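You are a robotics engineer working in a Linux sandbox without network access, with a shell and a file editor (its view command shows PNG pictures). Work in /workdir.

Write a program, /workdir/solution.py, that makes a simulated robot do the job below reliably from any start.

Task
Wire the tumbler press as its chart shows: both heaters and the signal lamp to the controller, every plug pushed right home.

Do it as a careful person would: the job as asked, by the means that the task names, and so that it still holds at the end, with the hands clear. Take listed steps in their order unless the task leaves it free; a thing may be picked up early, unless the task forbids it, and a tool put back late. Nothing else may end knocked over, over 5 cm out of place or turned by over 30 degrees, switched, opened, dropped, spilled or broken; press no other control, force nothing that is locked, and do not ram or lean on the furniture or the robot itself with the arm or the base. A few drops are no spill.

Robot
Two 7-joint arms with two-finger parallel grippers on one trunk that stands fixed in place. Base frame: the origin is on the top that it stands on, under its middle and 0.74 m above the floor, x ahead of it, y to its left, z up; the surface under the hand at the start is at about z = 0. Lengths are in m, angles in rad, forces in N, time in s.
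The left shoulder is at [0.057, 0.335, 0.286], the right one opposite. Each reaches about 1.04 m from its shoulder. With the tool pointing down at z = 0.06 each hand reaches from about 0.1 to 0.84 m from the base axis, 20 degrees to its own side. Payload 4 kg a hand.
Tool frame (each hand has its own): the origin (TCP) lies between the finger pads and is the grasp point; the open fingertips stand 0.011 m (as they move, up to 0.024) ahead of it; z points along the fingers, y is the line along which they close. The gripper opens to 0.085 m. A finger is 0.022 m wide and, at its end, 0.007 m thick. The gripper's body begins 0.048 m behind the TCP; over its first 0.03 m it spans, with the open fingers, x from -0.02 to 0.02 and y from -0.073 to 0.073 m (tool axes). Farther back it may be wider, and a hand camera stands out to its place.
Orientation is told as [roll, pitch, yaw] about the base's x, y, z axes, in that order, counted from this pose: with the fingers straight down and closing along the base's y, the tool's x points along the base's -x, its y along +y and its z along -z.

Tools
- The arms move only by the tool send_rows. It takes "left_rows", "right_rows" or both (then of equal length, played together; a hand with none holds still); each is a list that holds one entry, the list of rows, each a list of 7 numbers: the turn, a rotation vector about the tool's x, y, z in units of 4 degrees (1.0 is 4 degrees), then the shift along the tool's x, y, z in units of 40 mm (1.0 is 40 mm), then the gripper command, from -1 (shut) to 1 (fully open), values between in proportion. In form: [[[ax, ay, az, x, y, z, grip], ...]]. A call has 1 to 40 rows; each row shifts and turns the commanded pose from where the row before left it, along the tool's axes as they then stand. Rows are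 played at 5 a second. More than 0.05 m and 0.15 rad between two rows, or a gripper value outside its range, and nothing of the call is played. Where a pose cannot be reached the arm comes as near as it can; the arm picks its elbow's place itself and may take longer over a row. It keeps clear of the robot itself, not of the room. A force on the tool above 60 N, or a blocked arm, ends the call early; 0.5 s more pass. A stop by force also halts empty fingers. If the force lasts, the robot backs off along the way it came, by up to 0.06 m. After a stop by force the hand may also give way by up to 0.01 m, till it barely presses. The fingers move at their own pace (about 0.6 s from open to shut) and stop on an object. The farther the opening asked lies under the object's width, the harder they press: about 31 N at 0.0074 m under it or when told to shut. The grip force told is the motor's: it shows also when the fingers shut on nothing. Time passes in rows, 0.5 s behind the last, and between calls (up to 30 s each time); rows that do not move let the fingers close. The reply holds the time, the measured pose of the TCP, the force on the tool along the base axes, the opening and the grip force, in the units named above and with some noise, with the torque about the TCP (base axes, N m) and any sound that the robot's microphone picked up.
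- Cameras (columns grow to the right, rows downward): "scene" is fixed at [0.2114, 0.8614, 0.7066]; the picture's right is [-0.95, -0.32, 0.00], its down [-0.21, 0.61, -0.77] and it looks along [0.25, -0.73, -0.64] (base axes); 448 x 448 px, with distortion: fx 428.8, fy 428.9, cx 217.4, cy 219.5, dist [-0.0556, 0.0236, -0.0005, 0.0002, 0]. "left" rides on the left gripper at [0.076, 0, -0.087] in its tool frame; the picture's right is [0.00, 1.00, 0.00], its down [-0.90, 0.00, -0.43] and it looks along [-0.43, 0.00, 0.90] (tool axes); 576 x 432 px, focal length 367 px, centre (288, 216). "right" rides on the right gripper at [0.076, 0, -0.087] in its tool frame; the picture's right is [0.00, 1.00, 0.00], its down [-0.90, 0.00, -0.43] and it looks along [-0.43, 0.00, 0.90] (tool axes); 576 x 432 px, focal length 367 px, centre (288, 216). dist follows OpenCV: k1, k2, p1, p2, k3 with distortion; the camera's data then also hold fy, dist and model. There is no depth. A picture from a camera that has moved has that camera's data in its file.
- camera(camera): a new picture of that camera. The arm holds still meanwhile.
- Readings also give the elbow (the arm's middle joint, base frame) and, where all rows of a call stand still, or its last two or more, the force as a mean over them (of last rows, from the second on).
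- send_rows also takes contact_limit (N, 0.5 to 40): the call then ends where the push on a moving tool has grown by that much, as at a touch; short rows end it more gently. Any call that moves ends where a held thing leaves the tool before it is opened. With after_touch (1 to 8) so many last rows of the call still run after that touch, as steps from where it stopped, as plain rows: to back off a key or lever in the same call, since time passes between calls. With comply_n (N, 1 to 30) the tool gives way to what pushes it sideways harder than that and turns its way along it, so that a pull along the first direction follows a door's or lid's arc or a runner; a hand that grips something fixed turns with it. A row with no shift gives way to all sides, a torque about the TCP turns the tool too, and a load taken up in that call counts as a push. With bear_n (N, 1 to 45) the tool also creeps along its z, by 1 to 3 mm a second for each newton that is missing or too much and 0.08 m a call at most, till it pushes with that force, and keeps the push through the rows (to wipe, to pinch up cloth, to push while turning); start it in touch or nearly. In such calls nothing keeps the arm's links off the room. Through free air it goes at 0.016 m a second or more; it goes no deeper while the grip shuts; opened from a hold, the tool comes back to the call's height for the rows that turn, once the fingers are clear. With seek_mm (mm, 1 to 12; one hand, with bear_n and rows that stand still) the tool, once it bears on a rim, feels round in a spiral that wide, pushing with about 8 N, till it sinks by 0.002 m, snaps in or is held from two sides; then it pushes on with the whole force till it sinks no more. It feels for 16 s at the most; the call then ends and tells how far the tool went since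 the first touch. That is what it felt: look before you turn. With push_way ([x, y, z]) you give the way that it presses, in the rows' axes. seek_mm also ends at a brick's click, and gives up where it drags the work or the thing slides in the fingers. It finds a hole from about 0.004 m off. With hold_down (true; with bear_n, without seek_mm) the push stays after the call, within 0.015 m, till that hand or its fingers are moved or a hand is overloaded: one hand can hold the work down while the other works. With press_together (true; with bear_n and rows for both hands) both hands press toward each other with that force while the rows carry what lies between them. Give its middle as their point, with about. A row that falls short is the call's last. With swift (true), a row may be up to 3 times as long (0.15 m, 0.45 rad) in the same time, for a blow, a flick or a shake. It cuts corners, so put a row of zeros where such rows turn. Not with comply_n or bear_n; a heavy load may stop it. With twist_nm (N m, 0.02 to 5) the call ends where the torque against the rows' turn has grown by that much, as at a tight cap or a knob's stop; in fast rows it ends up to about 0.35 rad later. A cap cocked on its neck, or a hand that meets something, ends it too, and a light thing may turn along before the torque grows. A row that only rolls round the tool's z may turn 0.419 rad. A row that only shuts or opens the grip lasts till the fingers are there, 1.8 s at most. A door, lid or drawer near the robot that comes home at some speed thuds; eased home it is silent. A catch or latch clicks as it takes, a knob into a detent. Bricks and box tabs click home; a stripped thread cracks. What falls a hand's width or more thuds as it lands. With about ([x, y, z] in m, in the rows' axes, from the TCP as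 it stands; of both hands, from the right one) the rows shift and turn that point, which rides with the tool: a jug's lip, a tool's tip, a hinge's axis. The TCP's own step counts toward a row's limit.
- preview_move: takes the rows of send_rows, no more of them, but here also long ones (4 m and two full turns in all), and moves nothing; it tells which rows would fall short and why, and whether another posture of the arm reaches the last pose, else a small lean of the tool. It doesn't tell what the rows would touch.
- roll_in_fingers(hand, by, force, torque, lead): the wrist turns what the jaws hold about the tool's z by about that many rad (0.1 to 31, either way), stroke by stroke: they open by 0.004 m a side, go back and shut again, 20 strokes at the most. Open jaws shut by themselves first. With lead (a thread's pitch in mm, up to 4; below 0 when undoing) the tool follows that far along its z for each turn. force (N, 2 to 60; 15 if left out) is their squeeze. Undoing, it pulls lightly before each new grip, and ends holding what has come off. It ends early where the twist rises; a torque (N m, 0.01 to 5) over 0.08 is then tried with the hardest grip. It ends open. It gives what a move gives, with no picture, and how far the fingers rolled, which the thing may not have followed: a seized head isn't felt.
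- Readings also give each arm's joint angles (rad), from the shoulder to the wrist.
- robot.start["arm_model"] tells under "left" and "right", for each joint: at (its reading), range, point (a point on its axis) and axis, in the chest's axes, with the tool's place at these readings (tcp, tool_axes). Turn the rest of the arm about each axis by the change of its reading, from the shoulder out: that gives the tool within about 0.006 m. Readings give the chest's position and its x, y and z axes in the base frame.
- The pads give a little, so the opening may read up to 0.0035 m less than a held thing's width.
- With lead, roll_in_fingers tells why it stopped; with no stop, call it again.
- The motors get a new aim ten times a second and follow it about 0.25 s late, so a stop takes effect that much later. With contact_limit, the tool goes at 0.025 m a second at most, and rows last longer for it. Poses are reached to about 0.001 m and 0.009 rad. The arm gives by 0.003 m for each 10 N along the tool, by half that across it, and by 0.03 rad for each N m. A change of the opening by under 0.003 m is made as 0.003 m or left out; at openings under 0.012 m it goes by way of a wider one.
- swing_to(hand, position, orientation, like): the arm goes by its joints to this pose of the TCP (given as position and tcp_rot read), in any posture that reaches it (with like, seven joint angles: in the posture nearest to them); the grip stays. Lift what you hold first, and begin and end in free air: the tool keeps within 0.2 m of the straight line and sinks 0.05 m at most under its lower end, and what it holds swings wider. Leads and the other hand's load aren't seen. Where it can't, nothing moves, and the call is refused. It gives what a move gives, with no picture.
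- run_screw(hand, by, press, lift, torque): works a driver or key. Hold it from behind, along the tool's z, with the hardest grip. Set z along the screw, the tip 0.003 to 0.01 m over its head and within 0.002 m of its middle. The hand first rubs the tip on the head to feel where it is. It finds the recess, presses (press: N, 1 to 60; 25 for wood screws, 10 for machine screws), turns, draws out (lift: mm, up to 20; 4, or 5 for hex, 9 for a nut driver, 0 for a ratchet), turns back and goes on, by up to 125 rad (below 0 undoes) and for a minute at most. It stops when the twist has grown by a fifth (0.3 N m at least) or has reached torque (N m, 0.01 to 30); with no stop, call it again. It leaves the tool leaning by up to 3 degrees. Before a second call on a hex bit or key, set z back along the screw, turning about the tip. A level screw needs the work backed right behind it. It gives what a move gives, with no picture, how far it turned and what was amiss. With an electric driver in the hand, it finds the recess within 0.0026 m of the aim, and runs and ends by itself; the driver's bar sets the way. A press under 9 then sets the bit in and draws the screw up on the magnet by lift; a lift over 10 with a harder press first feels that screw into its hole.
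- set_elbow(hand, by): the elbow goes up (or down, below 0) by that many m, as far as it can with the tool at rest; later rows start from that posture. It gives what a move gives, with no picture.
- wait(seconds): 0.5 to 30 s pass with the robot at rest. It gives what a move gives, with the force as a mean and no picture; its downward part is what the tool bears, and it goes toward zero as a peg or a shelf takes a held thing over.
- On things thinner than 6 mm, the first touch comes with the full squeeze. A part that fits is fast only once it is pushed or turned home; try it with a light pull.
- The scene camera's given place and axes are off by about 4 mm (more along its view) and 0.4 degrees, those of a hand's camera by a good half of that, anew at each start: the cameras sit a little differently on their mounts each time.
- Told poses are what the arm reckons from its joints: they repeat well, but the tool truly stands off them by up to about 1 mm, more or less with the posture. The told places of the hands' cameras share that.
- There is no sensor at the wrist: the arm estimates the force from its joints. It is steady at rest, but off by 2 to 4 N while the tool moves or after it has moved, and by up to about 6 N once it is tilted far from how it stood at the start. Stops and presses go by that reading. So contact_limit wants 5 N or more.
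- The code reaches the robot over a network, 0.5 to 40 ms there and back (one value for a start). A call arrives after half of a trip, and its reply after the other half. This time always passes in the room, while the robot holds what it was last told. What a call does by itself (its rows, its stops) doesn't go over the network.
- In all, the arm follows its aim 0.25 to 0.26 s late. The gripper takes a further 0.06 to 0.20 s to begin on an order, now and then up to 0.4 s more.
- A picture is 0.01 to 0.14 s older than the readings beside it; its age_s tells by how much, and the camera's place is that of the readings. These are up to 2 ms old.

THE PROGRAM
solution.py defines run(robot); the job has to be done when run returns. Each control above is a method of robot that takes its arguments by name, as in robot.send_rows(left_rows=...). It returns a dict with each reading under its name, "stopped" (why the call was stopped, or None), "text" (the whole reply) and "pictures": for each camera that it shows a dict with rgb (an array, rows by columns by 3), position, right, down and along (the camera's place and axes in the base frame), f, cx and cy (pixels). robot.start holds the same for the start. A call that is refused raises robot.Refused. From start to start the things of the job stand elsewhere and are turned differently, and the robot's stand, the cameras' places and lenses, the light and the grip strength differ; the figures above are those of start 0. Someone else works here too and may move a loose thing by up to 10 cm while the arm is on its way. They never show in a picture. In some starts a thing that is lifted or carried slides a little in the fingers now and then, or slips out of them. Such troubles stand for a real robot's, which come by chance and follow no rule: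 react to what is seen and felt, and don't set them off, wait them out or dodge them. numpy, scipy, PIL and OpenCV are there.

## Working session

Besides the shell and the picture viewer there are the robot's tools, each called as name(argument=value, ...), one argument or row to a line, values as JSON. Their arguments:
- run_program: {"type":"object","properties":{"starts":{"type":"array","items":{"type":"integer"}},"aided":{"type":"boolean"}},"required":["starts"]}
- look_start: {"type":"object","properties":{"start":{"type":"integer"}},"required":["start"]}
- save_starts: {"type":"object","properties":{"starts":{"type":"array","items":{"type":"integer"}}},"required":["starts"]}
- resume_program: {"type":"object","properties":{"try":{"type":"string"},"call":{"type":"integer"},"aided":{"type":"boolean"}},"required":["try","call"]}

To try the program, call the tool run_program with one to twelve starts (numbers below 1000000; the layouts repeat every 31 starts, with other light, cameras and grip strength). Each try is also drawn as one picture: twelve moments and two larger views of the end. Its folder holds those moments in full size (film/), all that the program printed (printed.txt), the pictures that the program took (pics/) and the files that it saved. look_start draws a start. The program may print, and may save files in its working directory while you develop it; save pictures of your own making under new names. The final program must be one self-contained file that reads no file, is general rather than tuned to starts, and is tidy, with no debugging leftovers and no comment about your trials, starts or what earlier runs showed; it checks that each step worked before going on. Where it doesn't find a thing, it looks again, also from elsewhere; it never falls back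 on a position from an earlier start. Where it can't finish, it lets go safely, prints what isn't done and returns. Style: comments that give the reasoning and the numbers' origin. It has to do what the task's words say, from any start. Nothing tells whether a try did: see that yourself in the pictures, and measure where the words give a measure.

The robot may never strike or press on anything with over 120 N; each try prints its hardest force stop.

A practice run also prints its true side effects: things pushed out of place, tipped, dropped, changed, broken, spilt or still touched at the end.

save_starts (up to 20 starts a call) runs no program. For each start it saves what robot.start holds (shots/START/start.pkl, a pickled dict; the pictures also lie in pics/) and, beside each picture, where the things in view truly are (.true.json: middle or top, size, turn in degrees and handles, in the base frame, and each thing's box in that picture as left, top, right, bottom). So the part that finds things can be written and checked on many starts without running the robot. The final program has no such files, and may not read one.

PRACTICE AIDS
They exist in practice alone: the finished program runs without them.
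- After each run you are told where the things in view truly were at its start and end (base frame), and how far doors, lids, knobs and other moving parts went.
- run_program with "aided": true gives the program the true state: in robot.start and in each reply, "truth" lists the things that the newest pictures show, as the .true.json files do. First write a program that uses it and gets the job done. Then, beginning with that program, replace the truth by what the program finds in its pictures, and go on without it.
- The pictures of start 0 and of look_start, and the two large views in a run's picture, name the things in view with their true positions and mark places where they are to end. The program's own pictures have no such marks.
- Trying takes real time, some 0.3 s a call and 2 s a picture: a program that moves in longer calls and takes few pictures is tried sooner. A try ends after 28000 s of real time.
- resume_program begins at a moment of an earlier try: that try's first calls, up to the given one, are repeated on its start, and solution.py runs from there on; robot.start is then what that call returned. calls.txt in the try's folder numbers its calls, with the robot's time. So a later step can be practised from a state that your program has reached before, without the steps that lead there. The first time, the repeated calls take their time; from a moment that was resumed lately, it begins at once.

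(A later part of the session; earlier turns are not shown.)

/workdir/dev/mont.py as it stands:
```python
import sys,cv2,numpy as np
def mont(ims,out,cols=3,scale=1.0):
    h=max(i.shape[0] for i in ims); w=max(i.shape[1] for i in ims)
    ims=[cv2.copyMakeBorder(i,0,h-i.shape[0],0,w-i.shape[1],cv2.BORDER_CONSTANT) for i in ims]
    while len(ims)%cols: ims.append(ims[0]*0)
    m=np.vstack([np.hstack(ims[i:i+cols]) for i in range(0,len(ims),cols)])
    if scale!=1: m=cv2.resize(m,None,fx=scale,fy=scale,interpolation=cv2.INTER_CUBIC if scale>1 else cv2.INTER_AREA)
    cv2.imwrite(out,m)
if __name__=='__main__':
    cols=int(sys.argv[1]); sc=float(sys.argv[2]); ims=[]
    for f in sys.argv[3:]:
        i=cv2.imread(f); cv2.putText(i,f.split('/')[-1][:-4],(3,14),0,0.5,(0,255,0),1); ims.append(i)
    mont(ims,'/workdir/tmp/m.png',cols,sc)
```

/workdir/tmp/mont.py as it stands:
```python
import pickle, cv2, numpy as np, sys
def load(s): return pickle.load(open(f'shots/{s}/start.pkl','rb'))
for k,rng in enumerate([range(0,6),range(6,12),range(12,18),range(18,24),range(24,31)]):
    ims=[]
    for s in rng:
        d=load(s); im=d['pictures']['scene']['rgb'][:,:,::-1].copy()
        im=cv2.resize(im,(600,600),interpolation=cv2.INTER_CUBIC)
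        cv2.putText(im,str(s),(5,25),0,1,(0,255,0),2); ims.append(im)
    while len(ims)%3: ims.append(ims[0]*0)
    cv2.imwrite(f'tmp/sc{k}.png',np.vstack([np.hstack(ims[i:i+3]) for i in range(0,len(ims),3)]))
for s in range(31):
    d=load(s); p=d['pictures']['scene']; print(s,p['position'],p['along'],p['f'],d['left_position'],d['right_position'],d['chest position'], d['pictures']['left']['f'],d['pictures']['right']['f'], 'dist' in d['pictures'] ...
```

```bash
cd /workdir && sed -n 130,361p src/p1_core.py
```

```text
FINGERS_DOWN = np.diag([-1.0, 1.0, -1.0])


def wrap(angle):
    return (angle + math.pi) % (2 * math.pi) - math.pi


def turned(yaw, lift=0.0, roll=0.0):
    """Axes whose x heads along yaw and is raised by lift, rolled about the heading."""
    return Rotation.from_euler("ZXY", [yaw, roll, -lift]).as_matrix()


def hand_axes(yaw, lean=0.0, roll=0.0):
    """Tool axes that face along yaw, the camera behind; lean tips the fingers forward."""
    return turned(yaw, lean, roll) @ FINGERS_DOWN


class Picture:
    """A picture with its camera's pose. A hand's picture knows the tool's pose too."""

    def __init__(self, data, camera=None, tool=None, opening=None):
        told = np.column_stack([data["right"], data["down"], data["along"]])
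        self.camera = camera or Pose(data["position"], told)
        self.tool, self.opening = tool, opening
        self.rgb = np.asarray(data["rgb"])
        self.focal = np.array([data["f"], data.get("fy", data["f"])])
        self.centre = np.array([data["cx"], data["cy"]])
        self.bend = data.get("dist", (0, 0))[:2]    # the tangential terms are negligible

    def project(self, points, camera=None):
        local = (camera or self.camera).inverse() @ points
        flat = local[..., :2] / np.maximum(local[..., 2:], 1e-3)
        if self.bend[0]:
            r2 = np.minimum((flat ** 2).sum(-1, keepdims=True), 1.0)
            flat = flat * (1 + self.bend[0] * r2 + self.bend[1] * r2 ** 2)
        return flat * self.focal + self.centre

    def rays(self):
        """The way that each pixel looks (the hands' lenses do not distort)."""
        pixels = grid(*map(np.arange, self.rgb.shape[:2]))[..., ::-1]
        flat = (pixels - self.centre) / self.focal
        return np.dstack([flat, np.ones(flat.shape[:2])]) @ self.camera.R.T

    def outline(self, points):
        """The outline of the convex body that the points span."""
        return cv2.convexHull(np.float32(self.project(points)))[:, 0]

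    def covered(self, bodies, margin):
        """A mask of the pixels that convex bodies cover, widened by margin pixels."""
        mask = np.zeros(self.rgb.shape[:2], np.uint8)
        for points in bodies:
            cv2.fillConvexPoly(mask, np.int32(np.clip(self.outline(points), -9999, 9999).round()), 1)
        return cv2.dilate(mask, np.ones((2 * margin + 1,) * 2)) > 0


def sample(image, pixels):
    """The image at (column, row) places, interpolated; zero outside."""
    return ndimage.map_coordinates(image, [pixels[..., 1], pixels[..., 0]], order=1)


def grid(*ranges):
    return np.stack(np.meshgrid(*ranges, indexing="ij"), -1)


def ramp(value, zero, one):
    return np.clip((value - zero) / (one - zero), 0, 1)


# ---------------------------------------------------------------------------
# The arm
# ---------------------------------------------------------------------------

FULLY_OPEN = 0.085
FINGERTIP = 0.0235      # ahead of the TCP, at openings up to 0.035
WRIST = np.array([0, 0, -0.31])
UPPER_ARM, FOREARM = 0.421, 0.314       # these three are from the robot's arm model
CAMERA_TILT = math.asin(0.4305)
NOMINAL_MOUNT = Pose([0.076, 0, -0.087], np.array([
    [0, -math.cos(CAMERA_TILT), -math.sin(CAMERA_TILT)],
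    [1, 0, 0],
    [0, -math.sin(CAMERA_TILT), math.cos(CAMERA_TILT)]]))


def finger_sections(opening):
    """Cross sections (corners, tool frame) of the finger on the +y side, from its tip
    back over the pad and the linkage to the knuckle."""
    tip = np.interp(opening, (0.035, 0.06, FULLY_OPEN), (FINGERTIP, 0.0195, 0.011))
    inner = opening / 2
    knuckle = np.interp(opening, (0, FULLY_OPEN), (0.0635, 0.0745))
    sections = ((tip, 0.011, inner + 0.0075), (tip - 0.018, 0.011, inner + 0.013),
                (tip - 0.048, 0.0135, inner + 0.033), (-0.07, 0.0195, knuckle),
                (-0.09, 0.0195, knuckle - 0.01))
    return np.array([[(x, y, z) for x in (-half, half) for y in (inner, outer)]
                     for z, half, outer in sections])


class Trouble(Exception):
    """A step did not work out; the message says how."""


class Arm:
    """One arm with its camera. It takes and gives poses in self.frame."""

    def __init__(self, robot, side, readings):
        self.robot, self.side, self.readings = robot, side, readings
        self.sign = 1 if side == "left" else -1
        self.frame = Pose()
        self.mount = NOMINAL_MOUNT
        self.opening = FULLY_OPEN
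        self.snapped = False

    def call(self, control, **arguments):
        """Use one of the robot's controls, keep its readings, and note if a snap was heard."""
        try:
            reply = getattr(self.robot, control)(**arguments)
        except self.robot.Refused as refusal:
            raise Trouble(f"the robot refused: {refusal}") from None
        self.readings.update(reply)
        self.snapped |= bool(re.search(r"\bsnap\b", reply["text"]))
        return reply

    def read(self, name):
        return self.readings[f"{self.side}_{name}"]

    @property
    def pose(self):
        axes = Rotation.from_euler("xyz", self.read("tcp_rot")).as_matrix() @ FINGERS_DOWN
        return self.frame.inverse() @ Pose(self.read("position"), axes)

    @property
    def force(self):
        return np.array(self.read("force")) @ self.frame.R

    @property
    def shoulder(self):
        return self.frame.inverse() @ [0.057, 0.335 * self.sign, 0.286]

    @property
    def other_shoulder(self):
        """It stands on a column that rises from the table near the end of the row."""
        return self.frame.inverse() @ [0.057, -0.335 * self.sign, 0.286]

    @property
    def twisted(self):
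        """Whether the shoulder has flipped over backward, or has turned near its stop at 3.05."""
        turn, bend = self.read("joint angles")[:2]
        return bend < 0.05 or abs(turn) > 2.7

    def angles(self, pose):
        """Yaw, lean and roll. The last joint is at mid-range when the hand faces back
        and outward by 135 degrees, so yaw is counted from there and never winds up."""
        yaw, roll, lift = Rotation.from_matrix(pose.R @ FINGERS_DOWN).as_euler("ZXY")
        middle = self.sign * 0.75 * math.pi - self.frame.heading
        return np.array([middle + wrap(yaw - middle), -lift, roll])

    def between(self, start, way, step=0.04):
        """Poses along straight legs, at most step and 0.13 rad apart (a row's limit is 0.15)."""
        poses = []
        for goal in way:
            a, b = self.angles(start), self.angles(goal)
            count = math.ceil(max(np.linalg.norm(goal.p - start.p) / step,
                                  (abs(b - a)[0] + np.linalg.norm((b - a)[1:])) / 0.13, 1))
            for t in np.arange(1, count + 1) / count:
                poses.append(Pose(start.p + t * (goal.p - start.p), hand_axes(*a + t * (b - a))))
            start = goal
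        return poses

    def row(self, step=Pose()):
        turn = Rotation.from_matrix(step.R).as_rotvec() / math.radians(4)
        return [float(v) for v in (*turn, *step.p / 0.04, 2 * self.opening / FULLY_OPEN - 1)]

    def rows(self, way, step=0.04):
        poses = [self.pose] + self.between(self.pose, way, step)
        return [self.row(a.inverse() @ b) for a, b in zip(poses, poses[1:])]

    def play(self, rows, **options):
        """Play rows; returns why they were stopped, or None."""
        for first in range(0, len(rows), 40):
            reply = self.call("send_rows", **{f"{self.side}_rows": [rows[first:first + 40]]}, **options)
            if reply["stopped"] or "out of reach" in reply["text"]:
                return reply["stopped"] or "out of reach"
        return None

    def move(self, *way, step=0.04, **options):
        return self.play(self.rows(way, step), **options)

    def go(self, *way, step=0.04):
        """Move through free air. The last, still row lets the arm come to rest."""
        stopped = self.play(self.rows(way, step) + [self.row()])
        if stopped:
            raise Trouble(f"the arm was stopped: {stopped}")

    def swing_home(self):
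        """Go by the joints to a pose high before the press, and arrive with the elbow up and
        all joints far from their ends. Rows alone may leave the shoulder turned right round."""
        goal = Pose([0.12, 0, OVERHEAD], hand_axes(math.pi, -0.2))
        wrist = (goal @ WRIST - self.shoulder) @ self.frame.R.T
        goal = self.frame @ goal
        self.call("swing_to", hand=self.side, position=goal.p.tolist(),
                  orientation=Rotation.from_matrix(goal.R @ FINGERS_DOWN).as_euler("xyz").tolist(),
                  like=[-self.sign * math.atan2(wrist[1], wrist[0]), 0.5, 0, 1.3, 0, 1.3, 0])

    def lift_elbow(self):
        """Keep the upper arm off the chart, which it grazes with the elbow at z = 0.35."""
        height = self.read("elbow")[2]
        if height < 0.44:
            self.call("set_elbow", hand=self.side, by=0.47 - height)

    def settle(self, goal, within=0.0004):
        """Work off what the joints' friction has left of the way to goal."""
        for _ in range(4):
            if np.linalg.norm(self.pose.p - goal.p) < within and self.pose.angle_to(goal) < 0.012:
                return
            self.go(goal)
        if np.linalg.norm(self.pose.p - goal.p) > 0.002 or self.pose.angle_to(goal) > 0.03:
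            raise Trouble("the arm cannot reach the pose")

    def grip(self, opening):
        self.opening = opening
        self.play([self.row()] * 3)
        return self.read("grip_width")

    def viewpoint(self, place, yaw, lean):
        """The tool pose that puts the camera at place."""
        axes = hand_axes(yaw, lean)
        return Pose(np.array(place) - axes @ self.mount.p, axes)

    def picture(self):
        data = self.call("camera", camera=self.side)["pictures"][self.side]
        return Picture(data, self.pose @ self.mount, self.pose, self.read("grip_width"))
```

run_program(
  starts=[200,201,202,203,204,205,206,207,208,209,210,211],
  aided=false,
)

```text
start 200: the program ran to its end; ended at 949 s after 531 calls; force stops 0; side effects: none; picture: runs/039_start200/film.png
truly, at the start (base frame, m): heater lead middle [0.291, -0.188, 0.004]; heater plug middle [0.226, -0.36, 0.008], turned 167.0 degrees; heater plug middle [0.395, -0.032, 0.008], turned -40.0 degrees; probe lead middle [0.22, -0.23, 0.003]; probe plug middle [0.112, -0.385, 0.006], turned 149.0 degrees; probe plug middle [0.327, -0.075, 0.006], turned -38.0 degrees; lamp lead middle [0.464, -0.152, 0.003]; lamp plug middle [0.348, -0.298, 0.006], turned 141.0 degrees; lamp plug middle [0.58, -0.006, 0.006], turned -39.0 degrees; heater lead middle [0.586, 0.059, 0.004]; heater plug middle [0.434, -0.05, 0.008], turned 126.0 degrees; heater plug middle [0.737, 0.167, 0.008], turned -54.0 degrees; probe lead middle [0.664, 0.225, 0.003]; probe plug middle [0.568, 0.063, 0.007], turned 149.0 degrees; probe plug middle [0.76, 0.388, 0.007], turned -31.0 degrees
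truly, at the end (base frame, m): heater lead middle [0.317, -0.174, 0.025]; heater plug middle [0.184, -0.181, 0.045], turned 43.0 degrees; heater plug middle [0.309, -0.056, 0.045], turned 45.0 degrees; probe lead middle [0.353, -0.141, 0.025]; probe plug middle [0.221, -0.141, 0.045], turned 44.0 degrees; probe plug middle [0.342, -0.021, 0.045], turned 45.0 degrees; lamp lead middle [0.513, 0.024, 0.025]; lamp plug middle [0.378, 0.012, 0.045], turned 46.0 degrees; lamp plug middle [0.515, 0.148, 0.045], turned 42.0 degrees; heater lead middle [0.549, 0.082, 0.031]; heater plug middle [0.411, 0.046, 0.045], turned 45.0 degrees; heater plug middle [0.595, 0.229, 0.045], turned 43.0 degrees; probe lead middle [0.582, 0.121, 0.028]; probe plug middle [0.443, 0.081, 0.045], turned 45.0 degrees; probe plug middle [0.631, 0.269, 0.045], turned 44.0 degrees
All ten plugs are home.

start 201: the program ran to its end; ended at 1265 s after 693 calls; force stops 0; side effects: none; picture: runs/039_start201/film.png
truly, at the start (base frame, m): heater lead middle [0.622, -0.164, 0.004]; heater plug middle [0.771, -0.274, 0.008], turned -123.0 degrees; heater plug middle [0.489, -0.031, 0.008], turned 39.0 degrees; probe lead middle [0.662, -0.132, 0.003]; probe plug middle [0.816, -0.242, 0.006], turned -125.0 degrees; probe plug middle [0.519, -0.007, 0.006], turned 44.0 degrees; lamp lead middle [0.425, -0.035, 0.003]; lamp plug middle [0.575, -0.147, 0.006], turned -126.0 degrees; lamp plug middle [0.276, 0.076, 0.006], turned 54.0 degrees; heater lead middle [0.247, 0.133, 0.004]; heater plug middle [0.393, 0.018, 0.008], turned -128.0 degrees; heater plug middle [0.1, 0.249, 0.008], turned 52.0 degrees; probe lead middle [0.293, 0.186, 0.003]; probe plug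 middle [0.446, 0.076, 0.007], turned -126.0 degrees; probe plug middle [0.139, 0.297, 0.007], turned 54.0 degrees
truly, at the end (base frame, m): heater lead middle [0.596, -0.175, 0.026]; heater plug middle [0.604, -0.309, 0.045], turned 137.0 degrees; heater plug middle [0.48, -0.186, 0.045], turned 136.0 degrees; probe lead middle [0.563, -0.14, 0.025]; probe plug middle [0.565, -0.274, 0.045], turned 135.0 degrees; probe plug middle [0.445, -0.153, 0.045], turned 136.0 degrees; lamp lead middle [0.373, -0.004, 0.021]; lamp plug middle [0.413, -0.118, 0.045], turned 135.0 degrees; lamp plug middle [0.275, 0.02, 0.045], turned 135.0 degrees; heater lead middle [0.34, 0.055, 0.03]; heater plug middle [0.378, -0.083, 0.045], turned 137.0 degrees; heater plug middle [0.195, 0.1, 0.045], turned 135.0 degrees; probe lead middle [0.303, 0.089, 0.032]; probe plug middle [0.343, -0.052, 0.045], turned 135.0 degrees; probe plug middle [0.155, 0.136, 0.045], turned 135.0 degrees
lamp SIGNAL: the plug is not where it was seen
lamp SIGNAL: the plug is not where it was seen
All ten plugs are home.

start 202: the program ran to its end; ended at 1134 s after 613 calls; force stops 0; side effects: none; picture: runs/039_start202/film.png
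truly, at the start (base frame, m): heater lead middle [0.646, -0.146, 0.004]; heater plug middle [0.769, -0.286, 0.008], turned -139.0 degrees; heater plug middle [0.522, -0.006, 0.008], turned 41.0 degrees; probe lead middle [0.75, -0.155, 0.003]; probe plug middle [0.902, -0.267, 0.006], turned -127.0 degrees; probe plug middle [0.599, -0.041, 0.006], turned 53.0 degrees; lamp lead middle [0.538, 0.073, 0.003]; lamp plug middle [0.673, -0.056, 0.006], turned -134.0 degrees; lamp plug middle [0.403, 0.202, 0.006], turned 46.0 degrees; heater lead middle [0.298, 0.155, 0.004]; heater plug middle [0.421, 0.014, 0.008], turned -139.0 degrees; heater plug middle [0.176, 0.296, 0.008], turned 41.0 degrees; probe lead middle [0.396, 0.186, 0.003]; probe plug middle [0.532, 0.054, 0.007], turned -134.0 degrees; probe plug middle [0.26, 0.317, 0.007], turned 46.0 degrees
truly, at the end (base frame, m): heater lead middle [0.668, -0.176, 0.03]; heater plug middle [0.675, -0.31, 0.045], turned 136.0 degrees; heater plug middle [0.551, -0.186, 0.045], turned 135.0 degrees; probe lead middle [0.629, -0.139, 0.023]; probe plug middle [0.636, -0.273, 0.045], turned 136.0 degrees; probe plug middle [0.516, -0.154, 0.045], turned 134.0 degrees; lamp lead middle [0.465, 0.02, 0.023]; lamp plug middle [0.483, -0.118, 0.045], turned 135.0 degrees; lamp plug middle [0.346, 0.02, 0.045], turned 134.0 degrees; heater lead middle [0.411, 0.054, 0.03]; heater plug middle [0.449, -0.084, 0.045], turned 135.0 degrees; heater plug middle [0.266, 0.1, 0.045], turned 134.0 degrees; probe lead middle [0.375, 0.089, 0.034]; probe plug middle [0.414, -0.052, 0.045], turned 135.0 degrees; probe plug middle [0.226, 0.136, 0.045], turned 134.0 degrees
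All ten plugs are home.

start 203: the program ran to its end; ended at 1055 s after 566 calls; force stops 0; side effects: none; picture: runs/039_start203/film.png
truly, at the start (base frame, m): heater lead middle [0.598, -0.168, 0.004]; heater plug middle [0.749, -0.278, 0.008], turned -126.0 degrees; heater plug middle [0.447, -0.058, 0.008], turned 54.0 degrees; probe lead middle [0.715, -0.192, 0.003]; probe plug middle [0.843, -0.33, 0.006], turned -137.0 degrees; probe plug middle [0.587, -0.053, 0.006], turned 43.0 degrees; lamp lead middle [0.509, 0.076, 0.003]; lamp plug middle [0.638, -0.059, 0.006], turned -136.0 degrees; lamp plug middle [0.38, 0.211, 0.006], turned 44.0 degrees; heater lead middle [0.37, 0.126, 0.004]; heater plug middle [0.497, -0.01, 0.008], turned -138.0 degrees; heater plug middle [0.244, 0.263, 0.008], turned 42.0 degrees; probe lead middle [0.302, 0.195, 0.003]; probe plug middle [0.435, 0.062, 0.006], turned -136.0 degrees; probe plug middle [0.166, 0.326, 0.007], turned 46.0 degrees
truly, at the end (base frame, m): heater lead middle [0.67, -0.177, 0.028]; heater plug middle [0.675, -0.31, 0.045], turned 135.0 degrees; heater plug middle [0.552, -0.186, 0.045], turned 133.0 degrees; probe lead middle [0.633, -0.142, 0.025]; probe plug middle [0.636, -0.274, 0.045], turned 135.0 degrees; probe plug middle [0.516, -0.154, 0.045], turned 135.0 degrees; lamp lead middle [0.466, 0.019, 0.025]; lamp plug middle [0.483, -0.118, 0.045], turned 135.0 degrees; lamp plug middle [0.345, 0.02, 0.045], turned 136.0 degrees; heater lead middle [0.411, 0.054, 0.029]; heater plug middle [0.449, -0.084, 0.045], turned 136.0 degrees; heater plug middle [0.266, 0.1, 0.045], turned 134.0 degrees; probe lead middle [0.374, 0.089, 0.031]; probe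 plug middle [0.414, -0.052, 0.045], turned 135.0 degrees; probe plug middle [0.226, 0.136, 0.045], turned 134.0 degrees
All ten plugs are home.

start 204: the program ran to its end; ended at 942 s after 530 calls; force stops 0; side effects: none; picture: runs/039_start204/film.png
truly, at the start (base frame, m): heater lead middle [0.251, -0.088, 0.004]; heater plug middle [0.087, -0.178, 0.008], turned 119.0 degrees; heater plug middle [0.415, 0.001, 0.008], turned -61.0 degrees; probe lead middle [0.334, -0.176, 0.003]; probe plug middle [0.22, -0.326, 0.006], turned 143.0 degrees; probe plug middle [0.449, -0.026, 0.006], turned -37.0 degrees; lamp lead middle [0.574, 0.026, 0.003]; lamp plug middle [0.459, -0.121, 0.006], turned 142.0 degrees; lamp plug middle [0.689, 0.173, 0.006], turned -38.0 degrees; heater lead middle [0.639, 0.182, 0.006]; heater plug middle [0.522, 0.036, 0.008], turned 141.0 degrees; heater plug middle [0.755, 0.329, 0.008], turned -36.0 degrees; probe lead middle [0.687, 0.28, 0.003]; probe plug middle [0.579, 0.131, 0.006], turned 138.0 degrees; probe plug middle [0.787, 0.437, 0.007], turned -34.0 degrees
truly, at the end (base frame, m): heater lead middle [0.32, -0.101, 0.026]; heater plug middle [0.185, -0.11, 0.045], turned 47.0 degrees; heater plug middle [0.309, 0.015, 0.045], turned 46.0 degrees; probe lead middle [0.354, -0.068, 0.025]; probe plug middle [0.221, -0.07, 0.045], turned 45.0 degrees; probe plug middle [0.341, 0.05, 0.045], turned 44.0 degrees; lamp lead middle [0.514, 0.097, 0.025]; lamp plug middle [0.377, 0.082, 0.045], turned 45.0 degrees; lamp plug middle [0.515, 0.22, 0.045], turned 45.0 degrees; heater lead middle [0.549, 0.153, 0.031]; heater plug middle [0.411, 0.116, 0.045], turned 45.0 degrees; heater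 plug middle [0.595, 0.3, 0.045], turned 43.0 degrees; probe lead middle [0.582, 0.192, 0.029]; probe plug middle [0.443, 0.152, 0.045], turned 45.0 degrees; probe plug middle [0.631, 0.34, 0.045], turned 44.0 degrees
All ten plugs are home.

start 205: the program ran to its end; ended at 929 s after 516 calls; force stops 0; side effects: none; picture: runs/039_start205/film.png
truly, at the start (base frame, m): heater lead middle [0.598, -0.198, 0.004]; heater plug middle [0.735, -0.325, 0.008], turned -133.0 degrees; heater plug middle [0.461, -0.071, 0.008], turned 47.0 degrees; probe lead middle [0.716, -0.172, 0.003]; probe plug middle [0.859, -0.295, 0.006], turned -131.0 degrees; probe plug middle [0.574, -0.047, 0.006], turned 49.0 degrees; lamp lead middle [0.62, 0.013, 0.003]; lamp plug middle [0.754, -0.117, 0.006], turned -134.0 degrees; lamp plug middle [0.486, 0.143, 0.006], turned 46.0 degrees; heater lead middle [0.43, 0.109, 0.005]; heater plug middle [0.515, -0.057, 0.008], turned -153.0 degrees; heater plug middle [0.345, 0.276, 0.008], turned 28.0 degrees; probe lead middle [0.378, 0.169, 0.003]; probe plug middle [0.515, 0.039, 0.007], turned -134.0 degrees; probe plug middle [0.242, 0.299, 0.007], turned 47.0 degrees
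truly, at the end (base frame, m): heater lead middle [0.669, -0.176, 0.028]; heater plug middle [0.675, -0.31, 0.045], turned 136.0 degrees; heater plug middle [0.551, -0.186, 0.045], turned 133.0 degrees; probe lead middle [0.63, -0.139, 0.023]; probe plug middle [0.636, -0.274, 0.045], turned 136.0 degrees; probe plug middle [0.515, -0.153, 0.045], turned 135.0 degrees; lamp lead middle [0.468, 0.019, 0.026]; lamp plug middle [0.483, -0.118, 0.045], turned 135.0 degrees; lamp plug middle [0.346, 0.02, 0.046], turned 135.0 degrees; heater lead middle [0.409, 0.052, 0.029]; heater plug middle [0.449, -0.084, 0.045], turned 136.0 degrees; heater plug middle [0.265, 0.1, 0.045], turned 135.0 degrees; probe lead middle [0.374, 0.087, 0.03]; probe plug middle [0.414, -0.052, 0.045], turned 135.0 degrees; probe plug middle [0.226, 0.136, 0.045], turned 135.0 degrees
All ten plugs are home.

start 206: the program ran to its end; ended at 1088 s after 572 calls; force stops 0; side effects: none; picture: runs/039_start206/film.png
truly, at the start (base frame, m): heater lead middle [0.68, -0.28, 0.004]; heater plug middle [0.791, -0.431, 0.008], turned -144.0 degrees; heater plug middle [0.57, -0.13, 0.008], turned 36.0 degrees; probe lead middle [0.638, -0.076, 0.003]; probe plug middle [0.754, -0.225, 0.006], turned -142.0 degrees; probe plug middle [0.523, 0.074, 0.006], turned 38.0 degrees; lamp lead middle [0.598, 0.013, 0.003]; lamp plug middle [0.722, -0.126, 0.006], turned -138.0 degrees; lamp plug middle [0.474, 0.153, 0.006], turned 42.0 degrees; heater lead middle [0.359, 0.135, 0.01]; heater plug middle [0.485, -0.005, 0.008], turned 37.0 degrees; heater plug middle [0.233, 0.274, 0.008], turned -140.0 degrees; probe lead middle [0.381, 0.056, 0.003]; probe plug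 middle [0.49, -0.098, 0.007], turned -145.0 degrees; probe plug middle [0.286, 0.217, 0.006], turned 25.0 degrees
truly, at the end (base frame, m): heater lead middle [0.668, -0.177, 0.025]; heater plug middle [0.676, -0.31, 0.045], turned 135.0 degrees; heater plug middle [0.551, -0.186, 0.045], turned 135.0 degrees; probe lead middle [0.634, -0.14, 0.025]; probe plug middle [0.636, -0.273, 0.045], turned 135.0 degrees; probe plug middle [0.516, -0.154, 0.045], turned 134.0 degrees; lamp lead middle [0.469, 0.019, 0.025]; lamp plug middle [0.483, -0.118, 0.045], turned 135.0 degrees; lamp plug middle [0.345, 0.02, 0.045], turned 135.0 degrees; heater lead middle [0.403, 0.062, 0.033]; heater plug middle [0.449, -0.084, 0.045], turned -45.0 degrees; heater plug middle [0.265, 0.1, 0.045], turned -45.0 degrees; probe lead middle [0.375, 0.086, 0.032]; probe plug middle [0.414, -0.052, 0.045], turned 135.0 degrees; probe plug middle [0.226, 0.136, 0.045], turned 135.0 degrees
controller PROBE B: the fingers closed to 26.7 mm
All ten plugs are home.

start 207: the program ran to its end; ended at 1167 s after 617 calls; force stops 1, the hardest at 60 N; side effects: none; picture: runs/039_start207/film.png
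truly, at the start (base frame, m): heater lead middle [0.589, -0.173, 0.004]; heater plug middle [0.731, -0.294, 0.008], turned -131.0 degrees; heater plug middle [0.447, -0.051, 0.008], turned 49.0 degrees; probe lead middle [0.7, -0.303, 0.003]; probe plug middle [0.814, -0.454, 0.006], turned -143.0 degrees; probe plug middle [0.588, -0.151, 0.006], turned 35.0 degrees; lamp lead middle [0.614, -0.002, 0.004]; lamp plug middle [0.728, -0.149, 0.006], turned -143.0 degrees; lamp plug middle [0.503, 0.148, 0.006], turned 40.0 degrees; heater lead middle [0.358, 0.144, 0.004]; heater plug middle [0.529, 0.067, 0.008], turned -109.0 degrees; heater plug middle [0.195, 0.234, 0.008], turned 61.0 degrees; probe lead middle [0.509, 0.109, 0.003]; probe plug middle [0.658, -0.002, 0.006], turned -134.0 degrees; probe plug middle [0.354, 0.212, 0.006], turned 63.0 degrees
truly, at the end (base frame, m): heater lead middle [0.66, -0.175, 0.026]; heater plug middle [0.676, -0.31, 0.045], turned 134.0 degrees; heater plug middle [0.551, -0.186, 0.045], turned 135.0 degrees; probe lead middle [0.639, -0.147, 0.025]; probe plug middle [0.636, -0.274, 0.045], turned 135.0 degrees; probe plug middle [0.516, -0.153, 0.045], turned 135.0 degrees; lamp lead middle [0.468, 0.018, 0.023]; lamp plug middle [0.483, -0.118, 0.045], turned 135.0 degrees; lamp plug middle [0.345, 0.02, 0.045], turned 135.0 degrees; heater lead middle [0.41, 0.054, 0.03]; heater plug middle [0.449, -0.084, 0.045], turned 135.0 degrees; heater plug middle [0.265, 0.1, 0.045], turned 135.0 degrees; probe lead middle [0.375, 0.089, 0.035]; probe plug middle [0.414, -0.052, 0.045], turned 134.0 degrees; probe plug middle [0.226, 0.136, 0.045], turned 134.0 degrees
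controller PROBE A: the fingers closed to 3.2 mm
All ten plugs are home.

start 208: the program ran to its end; ended at 1264 s after 683 calls; force stops 0; side effects: none; picture: runs/039_start208/film.png
truly, at the start (base frame, m): heater lead middle [0.49, -0.171, 0.004]; heater plug middle [0.614, -0.312, 0.008], turned -139.0 degrees; heater plug middle [0.367, -0.031, 0.008], turned 41.0 degrees; probe lead middle [0.544, -0.083, 0.003]; probe plug middle [0.674, -0.22, 0.006], turned -137.0 degrees; probe plug middle [0.415, 0.055, 0.006], turned 43.0 degrees; lamp lead middle [0.359, 0.112, 0.004]; lamp plug middle [0.473, -0.036, 0.006], turned -142.0 degrees; lamp plug middle [0.258, 0.27, 0.006], turned 25.0 degrees; heater lead middle [0.161, 0.187, 0.004]; heater plug middle [0.327, 0.101, 0.008], turned -117.0 degrees; heater plug middle [-0.004, 0.274, 0.008], turned 63.0 degrees; probe lead middle [0.333, 0.194, 0.003]; probe plug middle [0.491, 0.089, 0.006], turned -124.0 degrees; probe plug middle [0.177, 0.3, 0.006], turned 50.0 degrees
truly, at the end (base frame, m): heater lead middle [0.527, -0.106, 0.026]; heater plug middle [0.534, -0.239, 0.045], turned 136.0 degrees; heater plug middle [0.41, -0.115, 0.045], turned 135.0 degrees; probe lead middle [0.495, -0.072, 0.023]; probe plug middle [0.494, -0.203, 0.045], turned 135.0 degrees; probe plug middle [0.374, -0.083, 0.045], turned 135.0 degrees; lamp lead middle [0.336, 0.07, 0.025]; lamp plug middle [0.342, -0.047, 0.045], turned 135.0 degrees; lamp plug middle [0.204, 0.091, 0.045], turned 135.0 degrees; heater lead middle [0.268, 0.123, 0.025]; heater plug middle [0.308, -0.013, 0.045], turned 135.0 degrees; heater plug middle [0.124, 0.171, 0.045], turned 134.0 degrees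; probe lead middle [0.23, 0.159, 0.025]; probe plug middle [0.272, 0.019, 0.045], turned 135.0 degrees; probe plug middle [0.085, 0.207, 0.045], turned 134.0 degrees
lamp SIGNAL: the fingers closed to 36.1 mm
All ten plugs are home.

start 209: the program ran to its end; ended at 937 s after 520 calls; force stops 0; side effects: none; picture: runs/039_start209/film.png
truly, at the start (base frame, m): heater lead middle [0.666, -0.209, 0.004]; heater plug middle [0.807, -0.331, 0.008], turned -131.0 degrees; heater plug middle [0.524, -0.087, 0.008], turned 49.0 degrees; probe lead middle [0.704, -0.133, 0.003]; probe plug middle [0.842, -0.263, 0.006], turned -134.0 degrees; probe plug middle [0.568, -0.002, 0.006], turned 46.0 degrees; lamp lead middle [0.591, 0.032, 0.003]; lamp plug middle [0.733, -0.089, 0.006], turned -130.0 degrees; lamp plug middle [0.448, 0.153, 0.006], turned 50.0 degrees; heater lead middle [0.328, 0.086, 0.004]; heater plug middle [0.464, -0.041, 0.008], turned -133.0 degrees; heater plug middle [0.191, 0.213, 0.008], turned 47.0 degrees; probe lead middle [0.364, 0.201, 0.003]; probe plug middle [0.475, 0.048, 0.007], turned -144.0 degrees; probe plug middle [0.254, 0.354, 0.007], turned 36.0 degrees
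truly, at the end (base frame, m): heater lead middle [0.668, -0.177, 0.026]; heater plug middle [0.675, -0.31, 0.045], turned 136.0 degrees; heater plug middle [0.551, -0.186, 0.045], turned 135.0 degrees; probe lead middle [0.634, -0.141, 0.025]; probe plug middle [0.636, -0.274, 0.045], turned 135.0 degrees; probe plug middle [0.515, -0.153, 0.045], turned 135.0 degrees; lamp lead middle [0.469, 0.019, 0.025]; lamp plug middle [0.483, -0.118, 0.045], turned 135.0 degrees; lamp plug middle [0.346, 0.02, 0.045], turned 135.0 degrees; heater lead middle [0.411, 0.054, 0.03]; heater plug middle [0.449, -0.084, 0.045], turned 135.0 degrees; heater plug middle [0.266, 0.1, 0.045], turned 134.0 degrees; probe lead middle [0.374, 0.089, 0.031]; probe plug middle [0.414, -0.051, 0.045], turned 136.0 degrees; probe plug middle [0.226, 0.136, 0.045], turned 135.0 degrees
All ten plugs are home.

start 210: the program ran to its end; ended at 1547 s after 792 calls; force stops 0; side effects: none; picture: runs/039_start210/film.png
truly, at the start (base frame, m): heater lead middle [0.59, -0.212, 0.004]; heater plug middle [0.71, -0.356, 0.008], turned -141.0 degrees; heater plug middle [0.474, -0.065, 0.008], turned 34.0 degrees; probe lead middle [0.581, -0.274, 0.003]; probe plug middle [0.715, -0.407, 0.006], turned -135.0 degrees; probe plug middle [0.449, -0.139, 0.006], turned 45.0 degrees; lamp lead middle [0.486, -0.048, 0.003]; lamp plug middle [0.614, -0.183, 0.006], turned -138.0 degrees; lamp plug middle [0.352, 0.079, 0.007], turned 53.0 degrees; heater lead middle [0.201, 0.115, 0.004]; heater plug middle [0.332, -0.017, 0.008], turned -135.0 degrees; probe lead middle [0.301, 0.172, 0.003]; probe plug middle [0.403, 0.016, 0.006], turned -149.0 degrees;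 probe plug middle [0.194, 0.326, 0.006], turned 35.0 degrees
truly, at the end (base frame, m): heater lead middle [0.6, -0.179, 0.026]; heater plug middle [0.605, -0.31, 0.045], turned 133.0 degrees; heater plug middle [0.481, -0.186, 0.045], turned 134.0 degrees; probe lead middle [0.565, -0.142, 0.023]; probe plug middle [0.565, -0.274, 0.045], turned 135.0 degrees; probe plug middle [0.445, -0.153, 0.045], turned 135.0 degrees; lamp lead middle [0.397, 0.018, 0.024]; lamp plug middle [0.413, -0.118, 0.045], turned 134.0 degrees; lamp plug middle [0.275, 0.02, 0.045], turned 135.0 degrees; heater lead middle [0.339, 0.054, 0.029]; heater plug middle [0.379, -0.084, 0.045], turned 135.0 degrees; heater plug middle [0.195, 0.1, 0.045], turned 135.0 degrees; probe lead middle [0.303, 0.087, 0.029]; probe plug middle [0.343, -0.052, 0.045], turned 135.0 degrees; probe plug middle [0.155, 0.136, 0.045], turned 135.0 degrees
lamp SIGNAL: a cable lies across the plug
lamp SIGNAL: carrying ended early: stopped in row 3 (right hand): the force on the tool changed by as much as was asked; the commanded pose now lies on the row's line, as far along as the tool got
lamp SIGNAL: carrying ended early: stopped in row 3 (right hand): the force on the tool changed by as much as was asked; the commanded pose now lies on the row's line, as far along as the tool got
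heater A PROBE: a finger has come down on something
heater A PROBE: the plug sits badly in the fingers
All ten plugs are home.

start 211: the program ran to its end; ended at 1116 s after 607 calls; force stops 0; side effects: none; picture: runs/039_start211/film.png
truly, at the start (base frame, m): heater lead middle [0.586, -0.235, 0.004]; heater plug middle [0.71, -0.375, 0.008], turned -139.0 degrees; heater plug middle [0.463, -0.095, 0.008], turned 41.0 degrees; probe lead middle [0.611, -0.3, 0.003]; probe plug middle [0.744, -0.434, 0.006], turned -135.0 degrees; probe plug middle [0.478, -0.165, 0.006], turned 45.0 degrees; lamp lead middle [0.435, 0.078, 0.003]; lamp plug middle [0.572, -0.048, 0.006], turned -133.0 degrees; lamp plug middle [0.297, 0.204, 0.006], turned 47.0 degrees; heater lead middle [0.23, 0.109, 0.004]; heater plug middle [0.381, -0.002, 0.008], turned -126.0 degrees; heater plug middle [0.08, 0.22, 0.008], turned 54.0 degrees; probe lead middle [0.348, 0.127, 0.003]; probe plug middle [0.471, -0.016, 0.007], turned -139.0 degrees; probe plug middle [0.224, 0.27, 0.007], turned 41.0 degrees
truly, at the end (base frame, m): heater lead middle [0.598, -0.176, 0.029]; heater plug middle [0.605, -0.31, 0.045], turned 136.0 degrees; heater plug middle [0.48, -0.186, 0.045], turned 135.0 degrees; probe lead middle [0.563, -0.188, 0.028]; probe plug middle [0.565, -0.274, 0.045], turned 135.0 degrees; probe plug middle [0.445, -0.153, 0.045], turned -45.0 degrees; lamp lead middle [0.397, 0.02, 0.024]; lamp plug middle [0.412, -0.117, 0.045], turned 137.0 degrees; lamp plug middle [0.275, 0.02, 0.045], turned 135.0 degrees; heater lead middle [0.341, 0.054, 0.029]; heater plug middle [0.378, -0.084, 0.045], turned 136.0 degrees; heater plug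 middle [0.195, 0.1, 0.045], turned 133.0 degrees; probe lead middle [0.303, 0.088, 0.031]; probe plug middle [0.343, -0.052, 0.045], turned 135.0 degrees; probe plug middle [0.155, 0.136, 0.045], turned 134.0 degrees
controller PROBE A: the fingers closed to 0.0 mm
All ten plugs are home.
```

```bash
cd /workdir; ls runs/039_start207 | head; grep -n -i -E "60|force" runs/039_start207/calls.txt | grep -i -E "stop|over" | head; head -5 runs/039_start207/calls.txt | cut -c1-300; cat runs/039_start207/printed.txt
```

```text
calls.txt
film
film.png
pics
printed.txt
solution.py
1 1.5 s send_rows
2 3.5 s send_rows
3 3.5 s camera
4 3.6 s camera
5 11.0 s send_rows
controller PROBE A: the fingers closed to 3.2 mm
All ten plugs are home.
```

View /workdir/runs/039_start207/film.png

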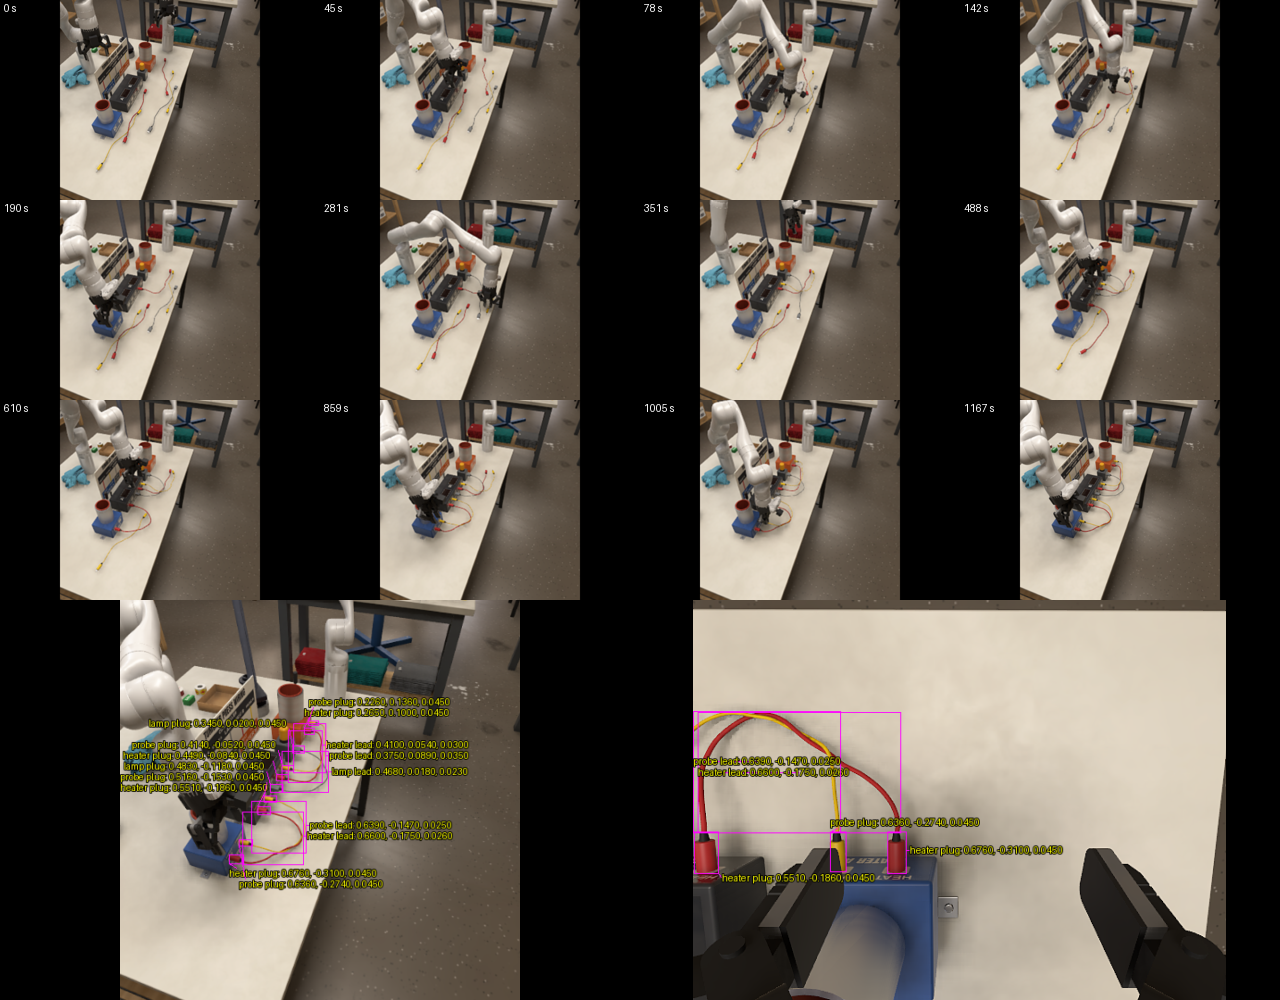

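```bash
cd /workdir && awk '{printf "%s:%s%s ", $1,$2,($4=="camera"?"C":($4=="send_rows"?"":$4))} END{print ""}' runs/039_start207/calls.txt | fold -w 200 | head -40; ls runs/039_start207/pics | head -8; ls runs/039_start207/pics | wc -l; grep -v -E "^[0-9]+ [0-9.]+ s [a-z_]+$" runs/039_start207/calls.txt | head
```

```text
1:1.5 2:3.5 3:3.5C 4:3.6C 5:11.0 6:17.6swing_to 7:19.7 8:19.8C 9:23.0 10:23.0C 11:24.8 12:24.8C 13:26.7 14:26.8C 15:28.7 16:28.7C 17:30.4 18:30.4C 19:37.8 20:38.8 21:38.8C 22:41.6 23:41.7C 24:44.6 25:
44.6C 26:47.5 27:47.6C 28:50.8 29:50.9C 30:57.0 31:57.0C 32:61.9 33:65.0 34:65.1C 35:66.5 36:68.0 37:69.5 38:77.7 39:78.7 40:80.0 41:81.9 42:97.1 43:98.0 44:99.6 45:99.6C 46:102.7 47:102.8C 48:106.0 4
9:106.1C 50:109.1 51:109.1C 52:112.7 53:112.7C 54:119.0 55:119.0C 56:123.4 57:128.4 58:128.4C 59:129.8 60:130.8 61:131.7 62:133.2 63:134.6 64:141.8 65:141.8C 66:145.9 67:146.9 68:147.8 69:148.7 70:149
.7 71:151.6 72:153.4 73:154.3 74:155.3 75:156.2 76:157.1 77:158.1 78:159.0 79:160.4 80:162.3 81:178.3 82:179.3 83:181.0 84:181.1C 85:184.0 86:184.1C 87:187.1 88:187.1C 89:190.2 90:190.3C 91:193.4 92:1
93.4C 93:199.6 94:199.7C 95:204.1 96:208.6 97:208.7C 98:209.9 99:211.5 100:213.0 101:221.3 102:221.3C 103:225.4 104:226.3 105:227.2 106:228.2 107:229.6 108:231.5 109:232.4 110:233.4 111:234.3 112:235.
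2 113:236.2 114:237.1 115:238.5 116:240.4 117:251.2 118:252.1 119:253.8 120:253.9C 121:256.9 122:257.0C 123:259.9 124:259.9C 125:262.9 126:262.9C 127:265.9 128:265.9C 129:272.0 130:272.1C 131:276.7 13
2:281.1 133:281.1C 134:282.4 135:284.0 136:285.3 137:296.0 138:296.0C 139:299.9 140:300.8 141:301.7 142:302.9 143:304.7 144:306.8 145:307.7 146:308.7 147:309.6 148:310.6 149:311.5 150:312.4 151:313.8 
152:315.7 153:329.9 154:330.9 155:332.8 156:332.9C 157:335.6 158:335.7C 159:338.5 160:338.6C 161:341.6 162:341.6C 163:344.4 164:344.4C 165:350.6 166:350.6C 167:355.1 168:359.7 169:359.7C 170:361.0 171
:362.6 172:363.9 173:372.3 174:372.4C 175:376.4 176:377.3 177:378.3 178:379.2 179:380.1 180:381.4 181:383.1 182:384.1 183:385.0 184:385.9 185:386.9 186:387.8 187:388.8 188:390.9 189:392.9 190:408.4 19
1:409.4 192:411.1 193:411.1C 194:414.2 195:414.2C 196:417.3 197:417.4C 198:420.3 199:420.4C 200:423.4 201:423.5C 202:429.6 203:429.6C 204:434.4 205:438.8 206:438.8C 207:440.2 208:441.7 209:443.2 210:4
49.4 211:449.5C 212:453.4 213:454.4 214:455.3 215:456.3 216:457.2 217:459.0 218:460.9 219:461.9 220:462.8 221:463.7 222:464.7 223:465.6 224:466.6 225:467.9 226:469.8 227:482.1 228:483.1 229:484.8 230:
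484.8C 231:487.9 232:487.9C 233:491.1 234:491.1C 235:493.9 236:494.0C 237:496.9 238:497.0C 239:503.1 240:503.1C 241:507.6 242:511.8 243:511.8C 244:512.8 245:514.6 246:515.9 247:519.1 248:520.1 249:521
.5 250:522.5 251:523.6 252:525.6 253:536.9 254:537.9 255:539.6 256:539.6C 257:542.6 258:542.7C 259:545.5 260:545.5C 261:548.4 262:548.4C 263:551.3 264:551.4C 265:557.4 266:557.4C 267:562.5 268:566.3 2
69:566.3C 270:567.7 271:569.2 272:571.0 273:577.9 274:578.0C 275:581.9 276:583.7 277:585.8 278:586.7 279:587.6 280:588.6 281:589.5 282:590.5 283:591.4 284:592.3 285:593.3 286:594.2 287:595.5 288:597.5
 289:604.7 290:605.6 291:607.4 292:607.4C 293:610.4 294:610.4C 295:613.4 296:613.4C 297:616.5 298:616.5C 299:619.4 300:619.4C 301:625.5 302:625.5C 303:630.1 304:633.0 305:633.0C 306:634.3 307:635.3 30
8:637.2 309:638.7 310:640.2 311:642.1 312:654.8 313:655.7 314:657.5 315:657.5C 316:660.5 317:660.6C 318:663.6 319:663.6C 320:666.6 321:666.7C 322:669.5 323:669.6C 324:675.7 325:675.7C 326:680.2 327:68
4.7 328:684.7C 329:686.1 330:687.0 331:687.9 332:688.9 333:690.4 334:691.8 335:698.6 336:698.7C 337:702.6 338:703.5 339:704.4 340:705.4 341:706.3 342:708.4 343:710.5 344:711.4 345:712.4 346:713.3 347:
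714.2 348:715.2 349:716.1 350:717.6 351:719.6 352:733.4 353:734.4 354:736.1 355:736.1C 356:739.2 357:739.3C 358:742.2 359:742.2C 360:745.3 361:745.3C 362:749.5 363:754.6 364:754.6C 365:756.1 366:757.0
 367:757.9 368:759.5 369:761.0 370:769.7 371:769.7C 372:773.6 373:774.6 374:775.5 375:776.5 376:777.4 377:779.0 378:781.2 379:782.1 380:783.1 381:784.0 382:785.0 383:785.9 384:786.8 385:787.8 386:789.
3 387:791.3 388:799.8 389:800.8 390:802.5 391:802.5C 392:805.6 393:805.6C 394:808.5 395:808.5C 396:811.4 397:811.4C 398:815.7 399:819.8 400:819.9C 401:820.9 402:822.7 403:824.2 404:827.1 405:828.1 406
:829.4 407:830.4 408:831.6 409:833.5 410:843.6 411:844.6 412:846.3 413:846.3C 414:849.4 415:849.5C 416:852.3 417:852.4C 418:855.3 419:855.3C 420:859.4 421:864.0 422:864.1C 423:865.5 424:866.4 425:868.
0 426:869.3 427:875.1 428:875.1C 429:879.1 430:880.0 431:881.0 432:881.9 433:883.8 434:885.5 435:886.5 436:887.4 437:888.3 438:889.3 439:890.2 440:891.1 441:892.5 442:894.4 443:902.4 444:903.3 445:905
.0 446:905.1C 447:908.0 448:908.0C 449:910.9 450:910.9C 451:914.0 452:914.0C 453:918.4 454:923.1 455:923.1C 456:924.5 457:926.0 458:927.6 459:934.2 460:934.3C 461:938.2 462:939.1 463:940.0 464:941.0 4
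65:941.9 466:943.6 467:945.7 468:946.6 469:947.6 470:948.5 471:949.4 472:950.4 473:951.3 474:952.6 475:954.6 476:961.6 477:962.5 478:964.1 479:964.1C 480:967.1 481:967.1C 482:970.0 483:970.0C 484:972.
8 485:972.9C 486:976.7 487:978.5 488:980.4 489:981.4 490:982.9 491:985.5 492:986.4 493:987.4 494:988.3 495:989.2 496:990.2 497:991.7 498:993.7 499:994.8 500:996.4 501:998.3 502:999.8 503:1002.5 504:10
03.5 505:1004.4 506:1005.3 507:1006.3 508:1007.2 509:1008.9 510:1010.9 511:1012.0 512:1014.0 513:1016.1 514:1017.6 515:1020.2 516:1021.1 517:1022.1 518:1023.0 519:1023.9 520:1025.3 521:1027.2 522:1028
.4 523:1029.9 524:1032.0 525:1033.0 526:1034.5 527:1037.5 528:1038.4 529:1039.4 530:1040.3 531:1041.2 532:1042.2 533:1043.7 534:1045.7 535:1046.8 536:1048.3 537:1050.5 538:1052.0 539:1054.5 540:1055.5
 541:1056.4 542:1057.4 543:1058.3 544:1059.2 545:1060.8 546:1062.7 547:1063.9 548:1065.4 549:1067.3 550:1068.9 551:1071.2 552:1072.2 553:1073.1 554:1074.0 555:1075.0 556:1075.9 557:1077.5 558:1079.4 5
59:1080.5 560:1082.1 561:1084.0 562:1085.4 563:1088.3 564:1089.3 565:1090.2 566:1091.1 567:1092.1 568:1093.0 569:1094.6 570:1096.5 571:1097.6 572:1099.4 573:1101.5 574:1102.5 575:1103.4 576:1104.9 577
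:1107.4 578:1108.4 579:1109.3 580:1110.2 581:1111.2 582:1112.1 583:1113.5 584:1115.4 585:1116.5 586:1118.3 587:1120.4 588:1122.0 589:1124.3 590:1125.2 591:1126.2 592:1127.1 593:1128.1 594:1129.4 595:1
131.3 596:1132.5 597:1134.0 598:1136.2 599:1137.7 600:1140.7 601:1141.6 602:1142.5 603:1143.5 604:1144.4 605:1145.3 606:1146.9 607:1148.8 608:1155.5 609:1156.5 610:1158.2 611:1158.2C 612:1161.1 613:11
61.1C 614:1164.0 615:1164.0C 616:1166.9 617:1166.9C 
000_left.json
000_left.png
000_right.json
000_right.png
000_scene.json
000_scene.png
003_left.json
003_left.png
238
```

```bash
cd /workdir && cat runs/039_start207/pics/305_right.json; ls runs/039_start207/pics | sed -n 100,130p | tr '\n' ' '; grep -rh "stops so far" runs/*/dbg.txt runs/*/printed.txt 2>/dev/null | head -3; python3 dev/mont.py 3 0.7 runs/039_start207/pics/{305,315,317,319,321,328}_right.png
```

```text
205_right.png 225_right.json 225_right.png 228_right.json 228_right.png 230_right.json 230_right.png 232_right.json 232_right.png 234_right.json 234_right.png 236_right.json 236_right.png 240_right.json 240_right.png 245_right.json 245_right.png 265_right.json 265_right.png 268_right.json 268_right.png 270_right.json 270_right.png 272_right.json 272_right.png 274_right.json 274_right.png 276_right.json 276_right.png 279_right.json 279_right.png [288 t425]    >> send_rows ['stops so far: 1', 'stopped in row 18 (left hand): the arm was blocked; the commanded pose is now the measured one']
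[289 t427]    >> send_rows ['stops so far: 1']
[290 t429]    >> send_rows ['stops so far: 2', 'stopped in row 4 (left hand): the arm was blocked; the commanded pose is now the measured one']cat: runs/039_start207/pics/305_right.json: No such file or directory
[ WARN:0@0.010] global loadsave.cpp:275 findDecoder imread_('runs/039_start207/pics/305_right.png'): can't open/read file: check file path/integrity
[ WARN:0@0.010] global loadsave.cpp:275 findDecoder imread_('runs/039_start207/pics/315_right.png'): can't open/read file: check file path/integrity
[ WARN:0@0.010] global loadsave.cpp:275 findDecoder imread_('runs/039_start207/pics/317_right.png'): can't open/read file: check file path/integrity
[ WARN:0@0.010] global loadsave.cpp:275 findDecoder imread_('runs/039_start207/pics/319_right.png'): can't open/read file: check file path/integrity
[ WARN:0@0.010] global loadsave.cpp:275 findDecoder imread_('runs/039_start207/pics/321_right.png'): can't open/read file: check file path/integrity
[ WARN:0@0.010] global loadsave.cpp:275 findDecoder imread_('runs/039_start207/pics/328_right.png'): can't open/read file: check file path/integrity
Traceback (most recent call last):
  File "/workdir/dev/mont.py", line 13, in <module>
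    mont(ims,'/workdir/tmp/m.png',cols,sc)
    ~~~~^^^^^^^^^^^^^^^^^^^^^^^^^^^^^^^^^^
  File "/workdir/dev/mont.py", line 3, in mont
    h=max(i.shape[0] for i in ims); w=max(i.shape[1] for i in ims)
  File "/workdir/dev/mont.py", line 3, in <genexpr>
    h=max(i.shape[0] for i in ims); w=max(i.shape[1] for i in ims)
          ^^^^^^^
AttributeError: 'NoneType' object has no attribute 'shape'
```

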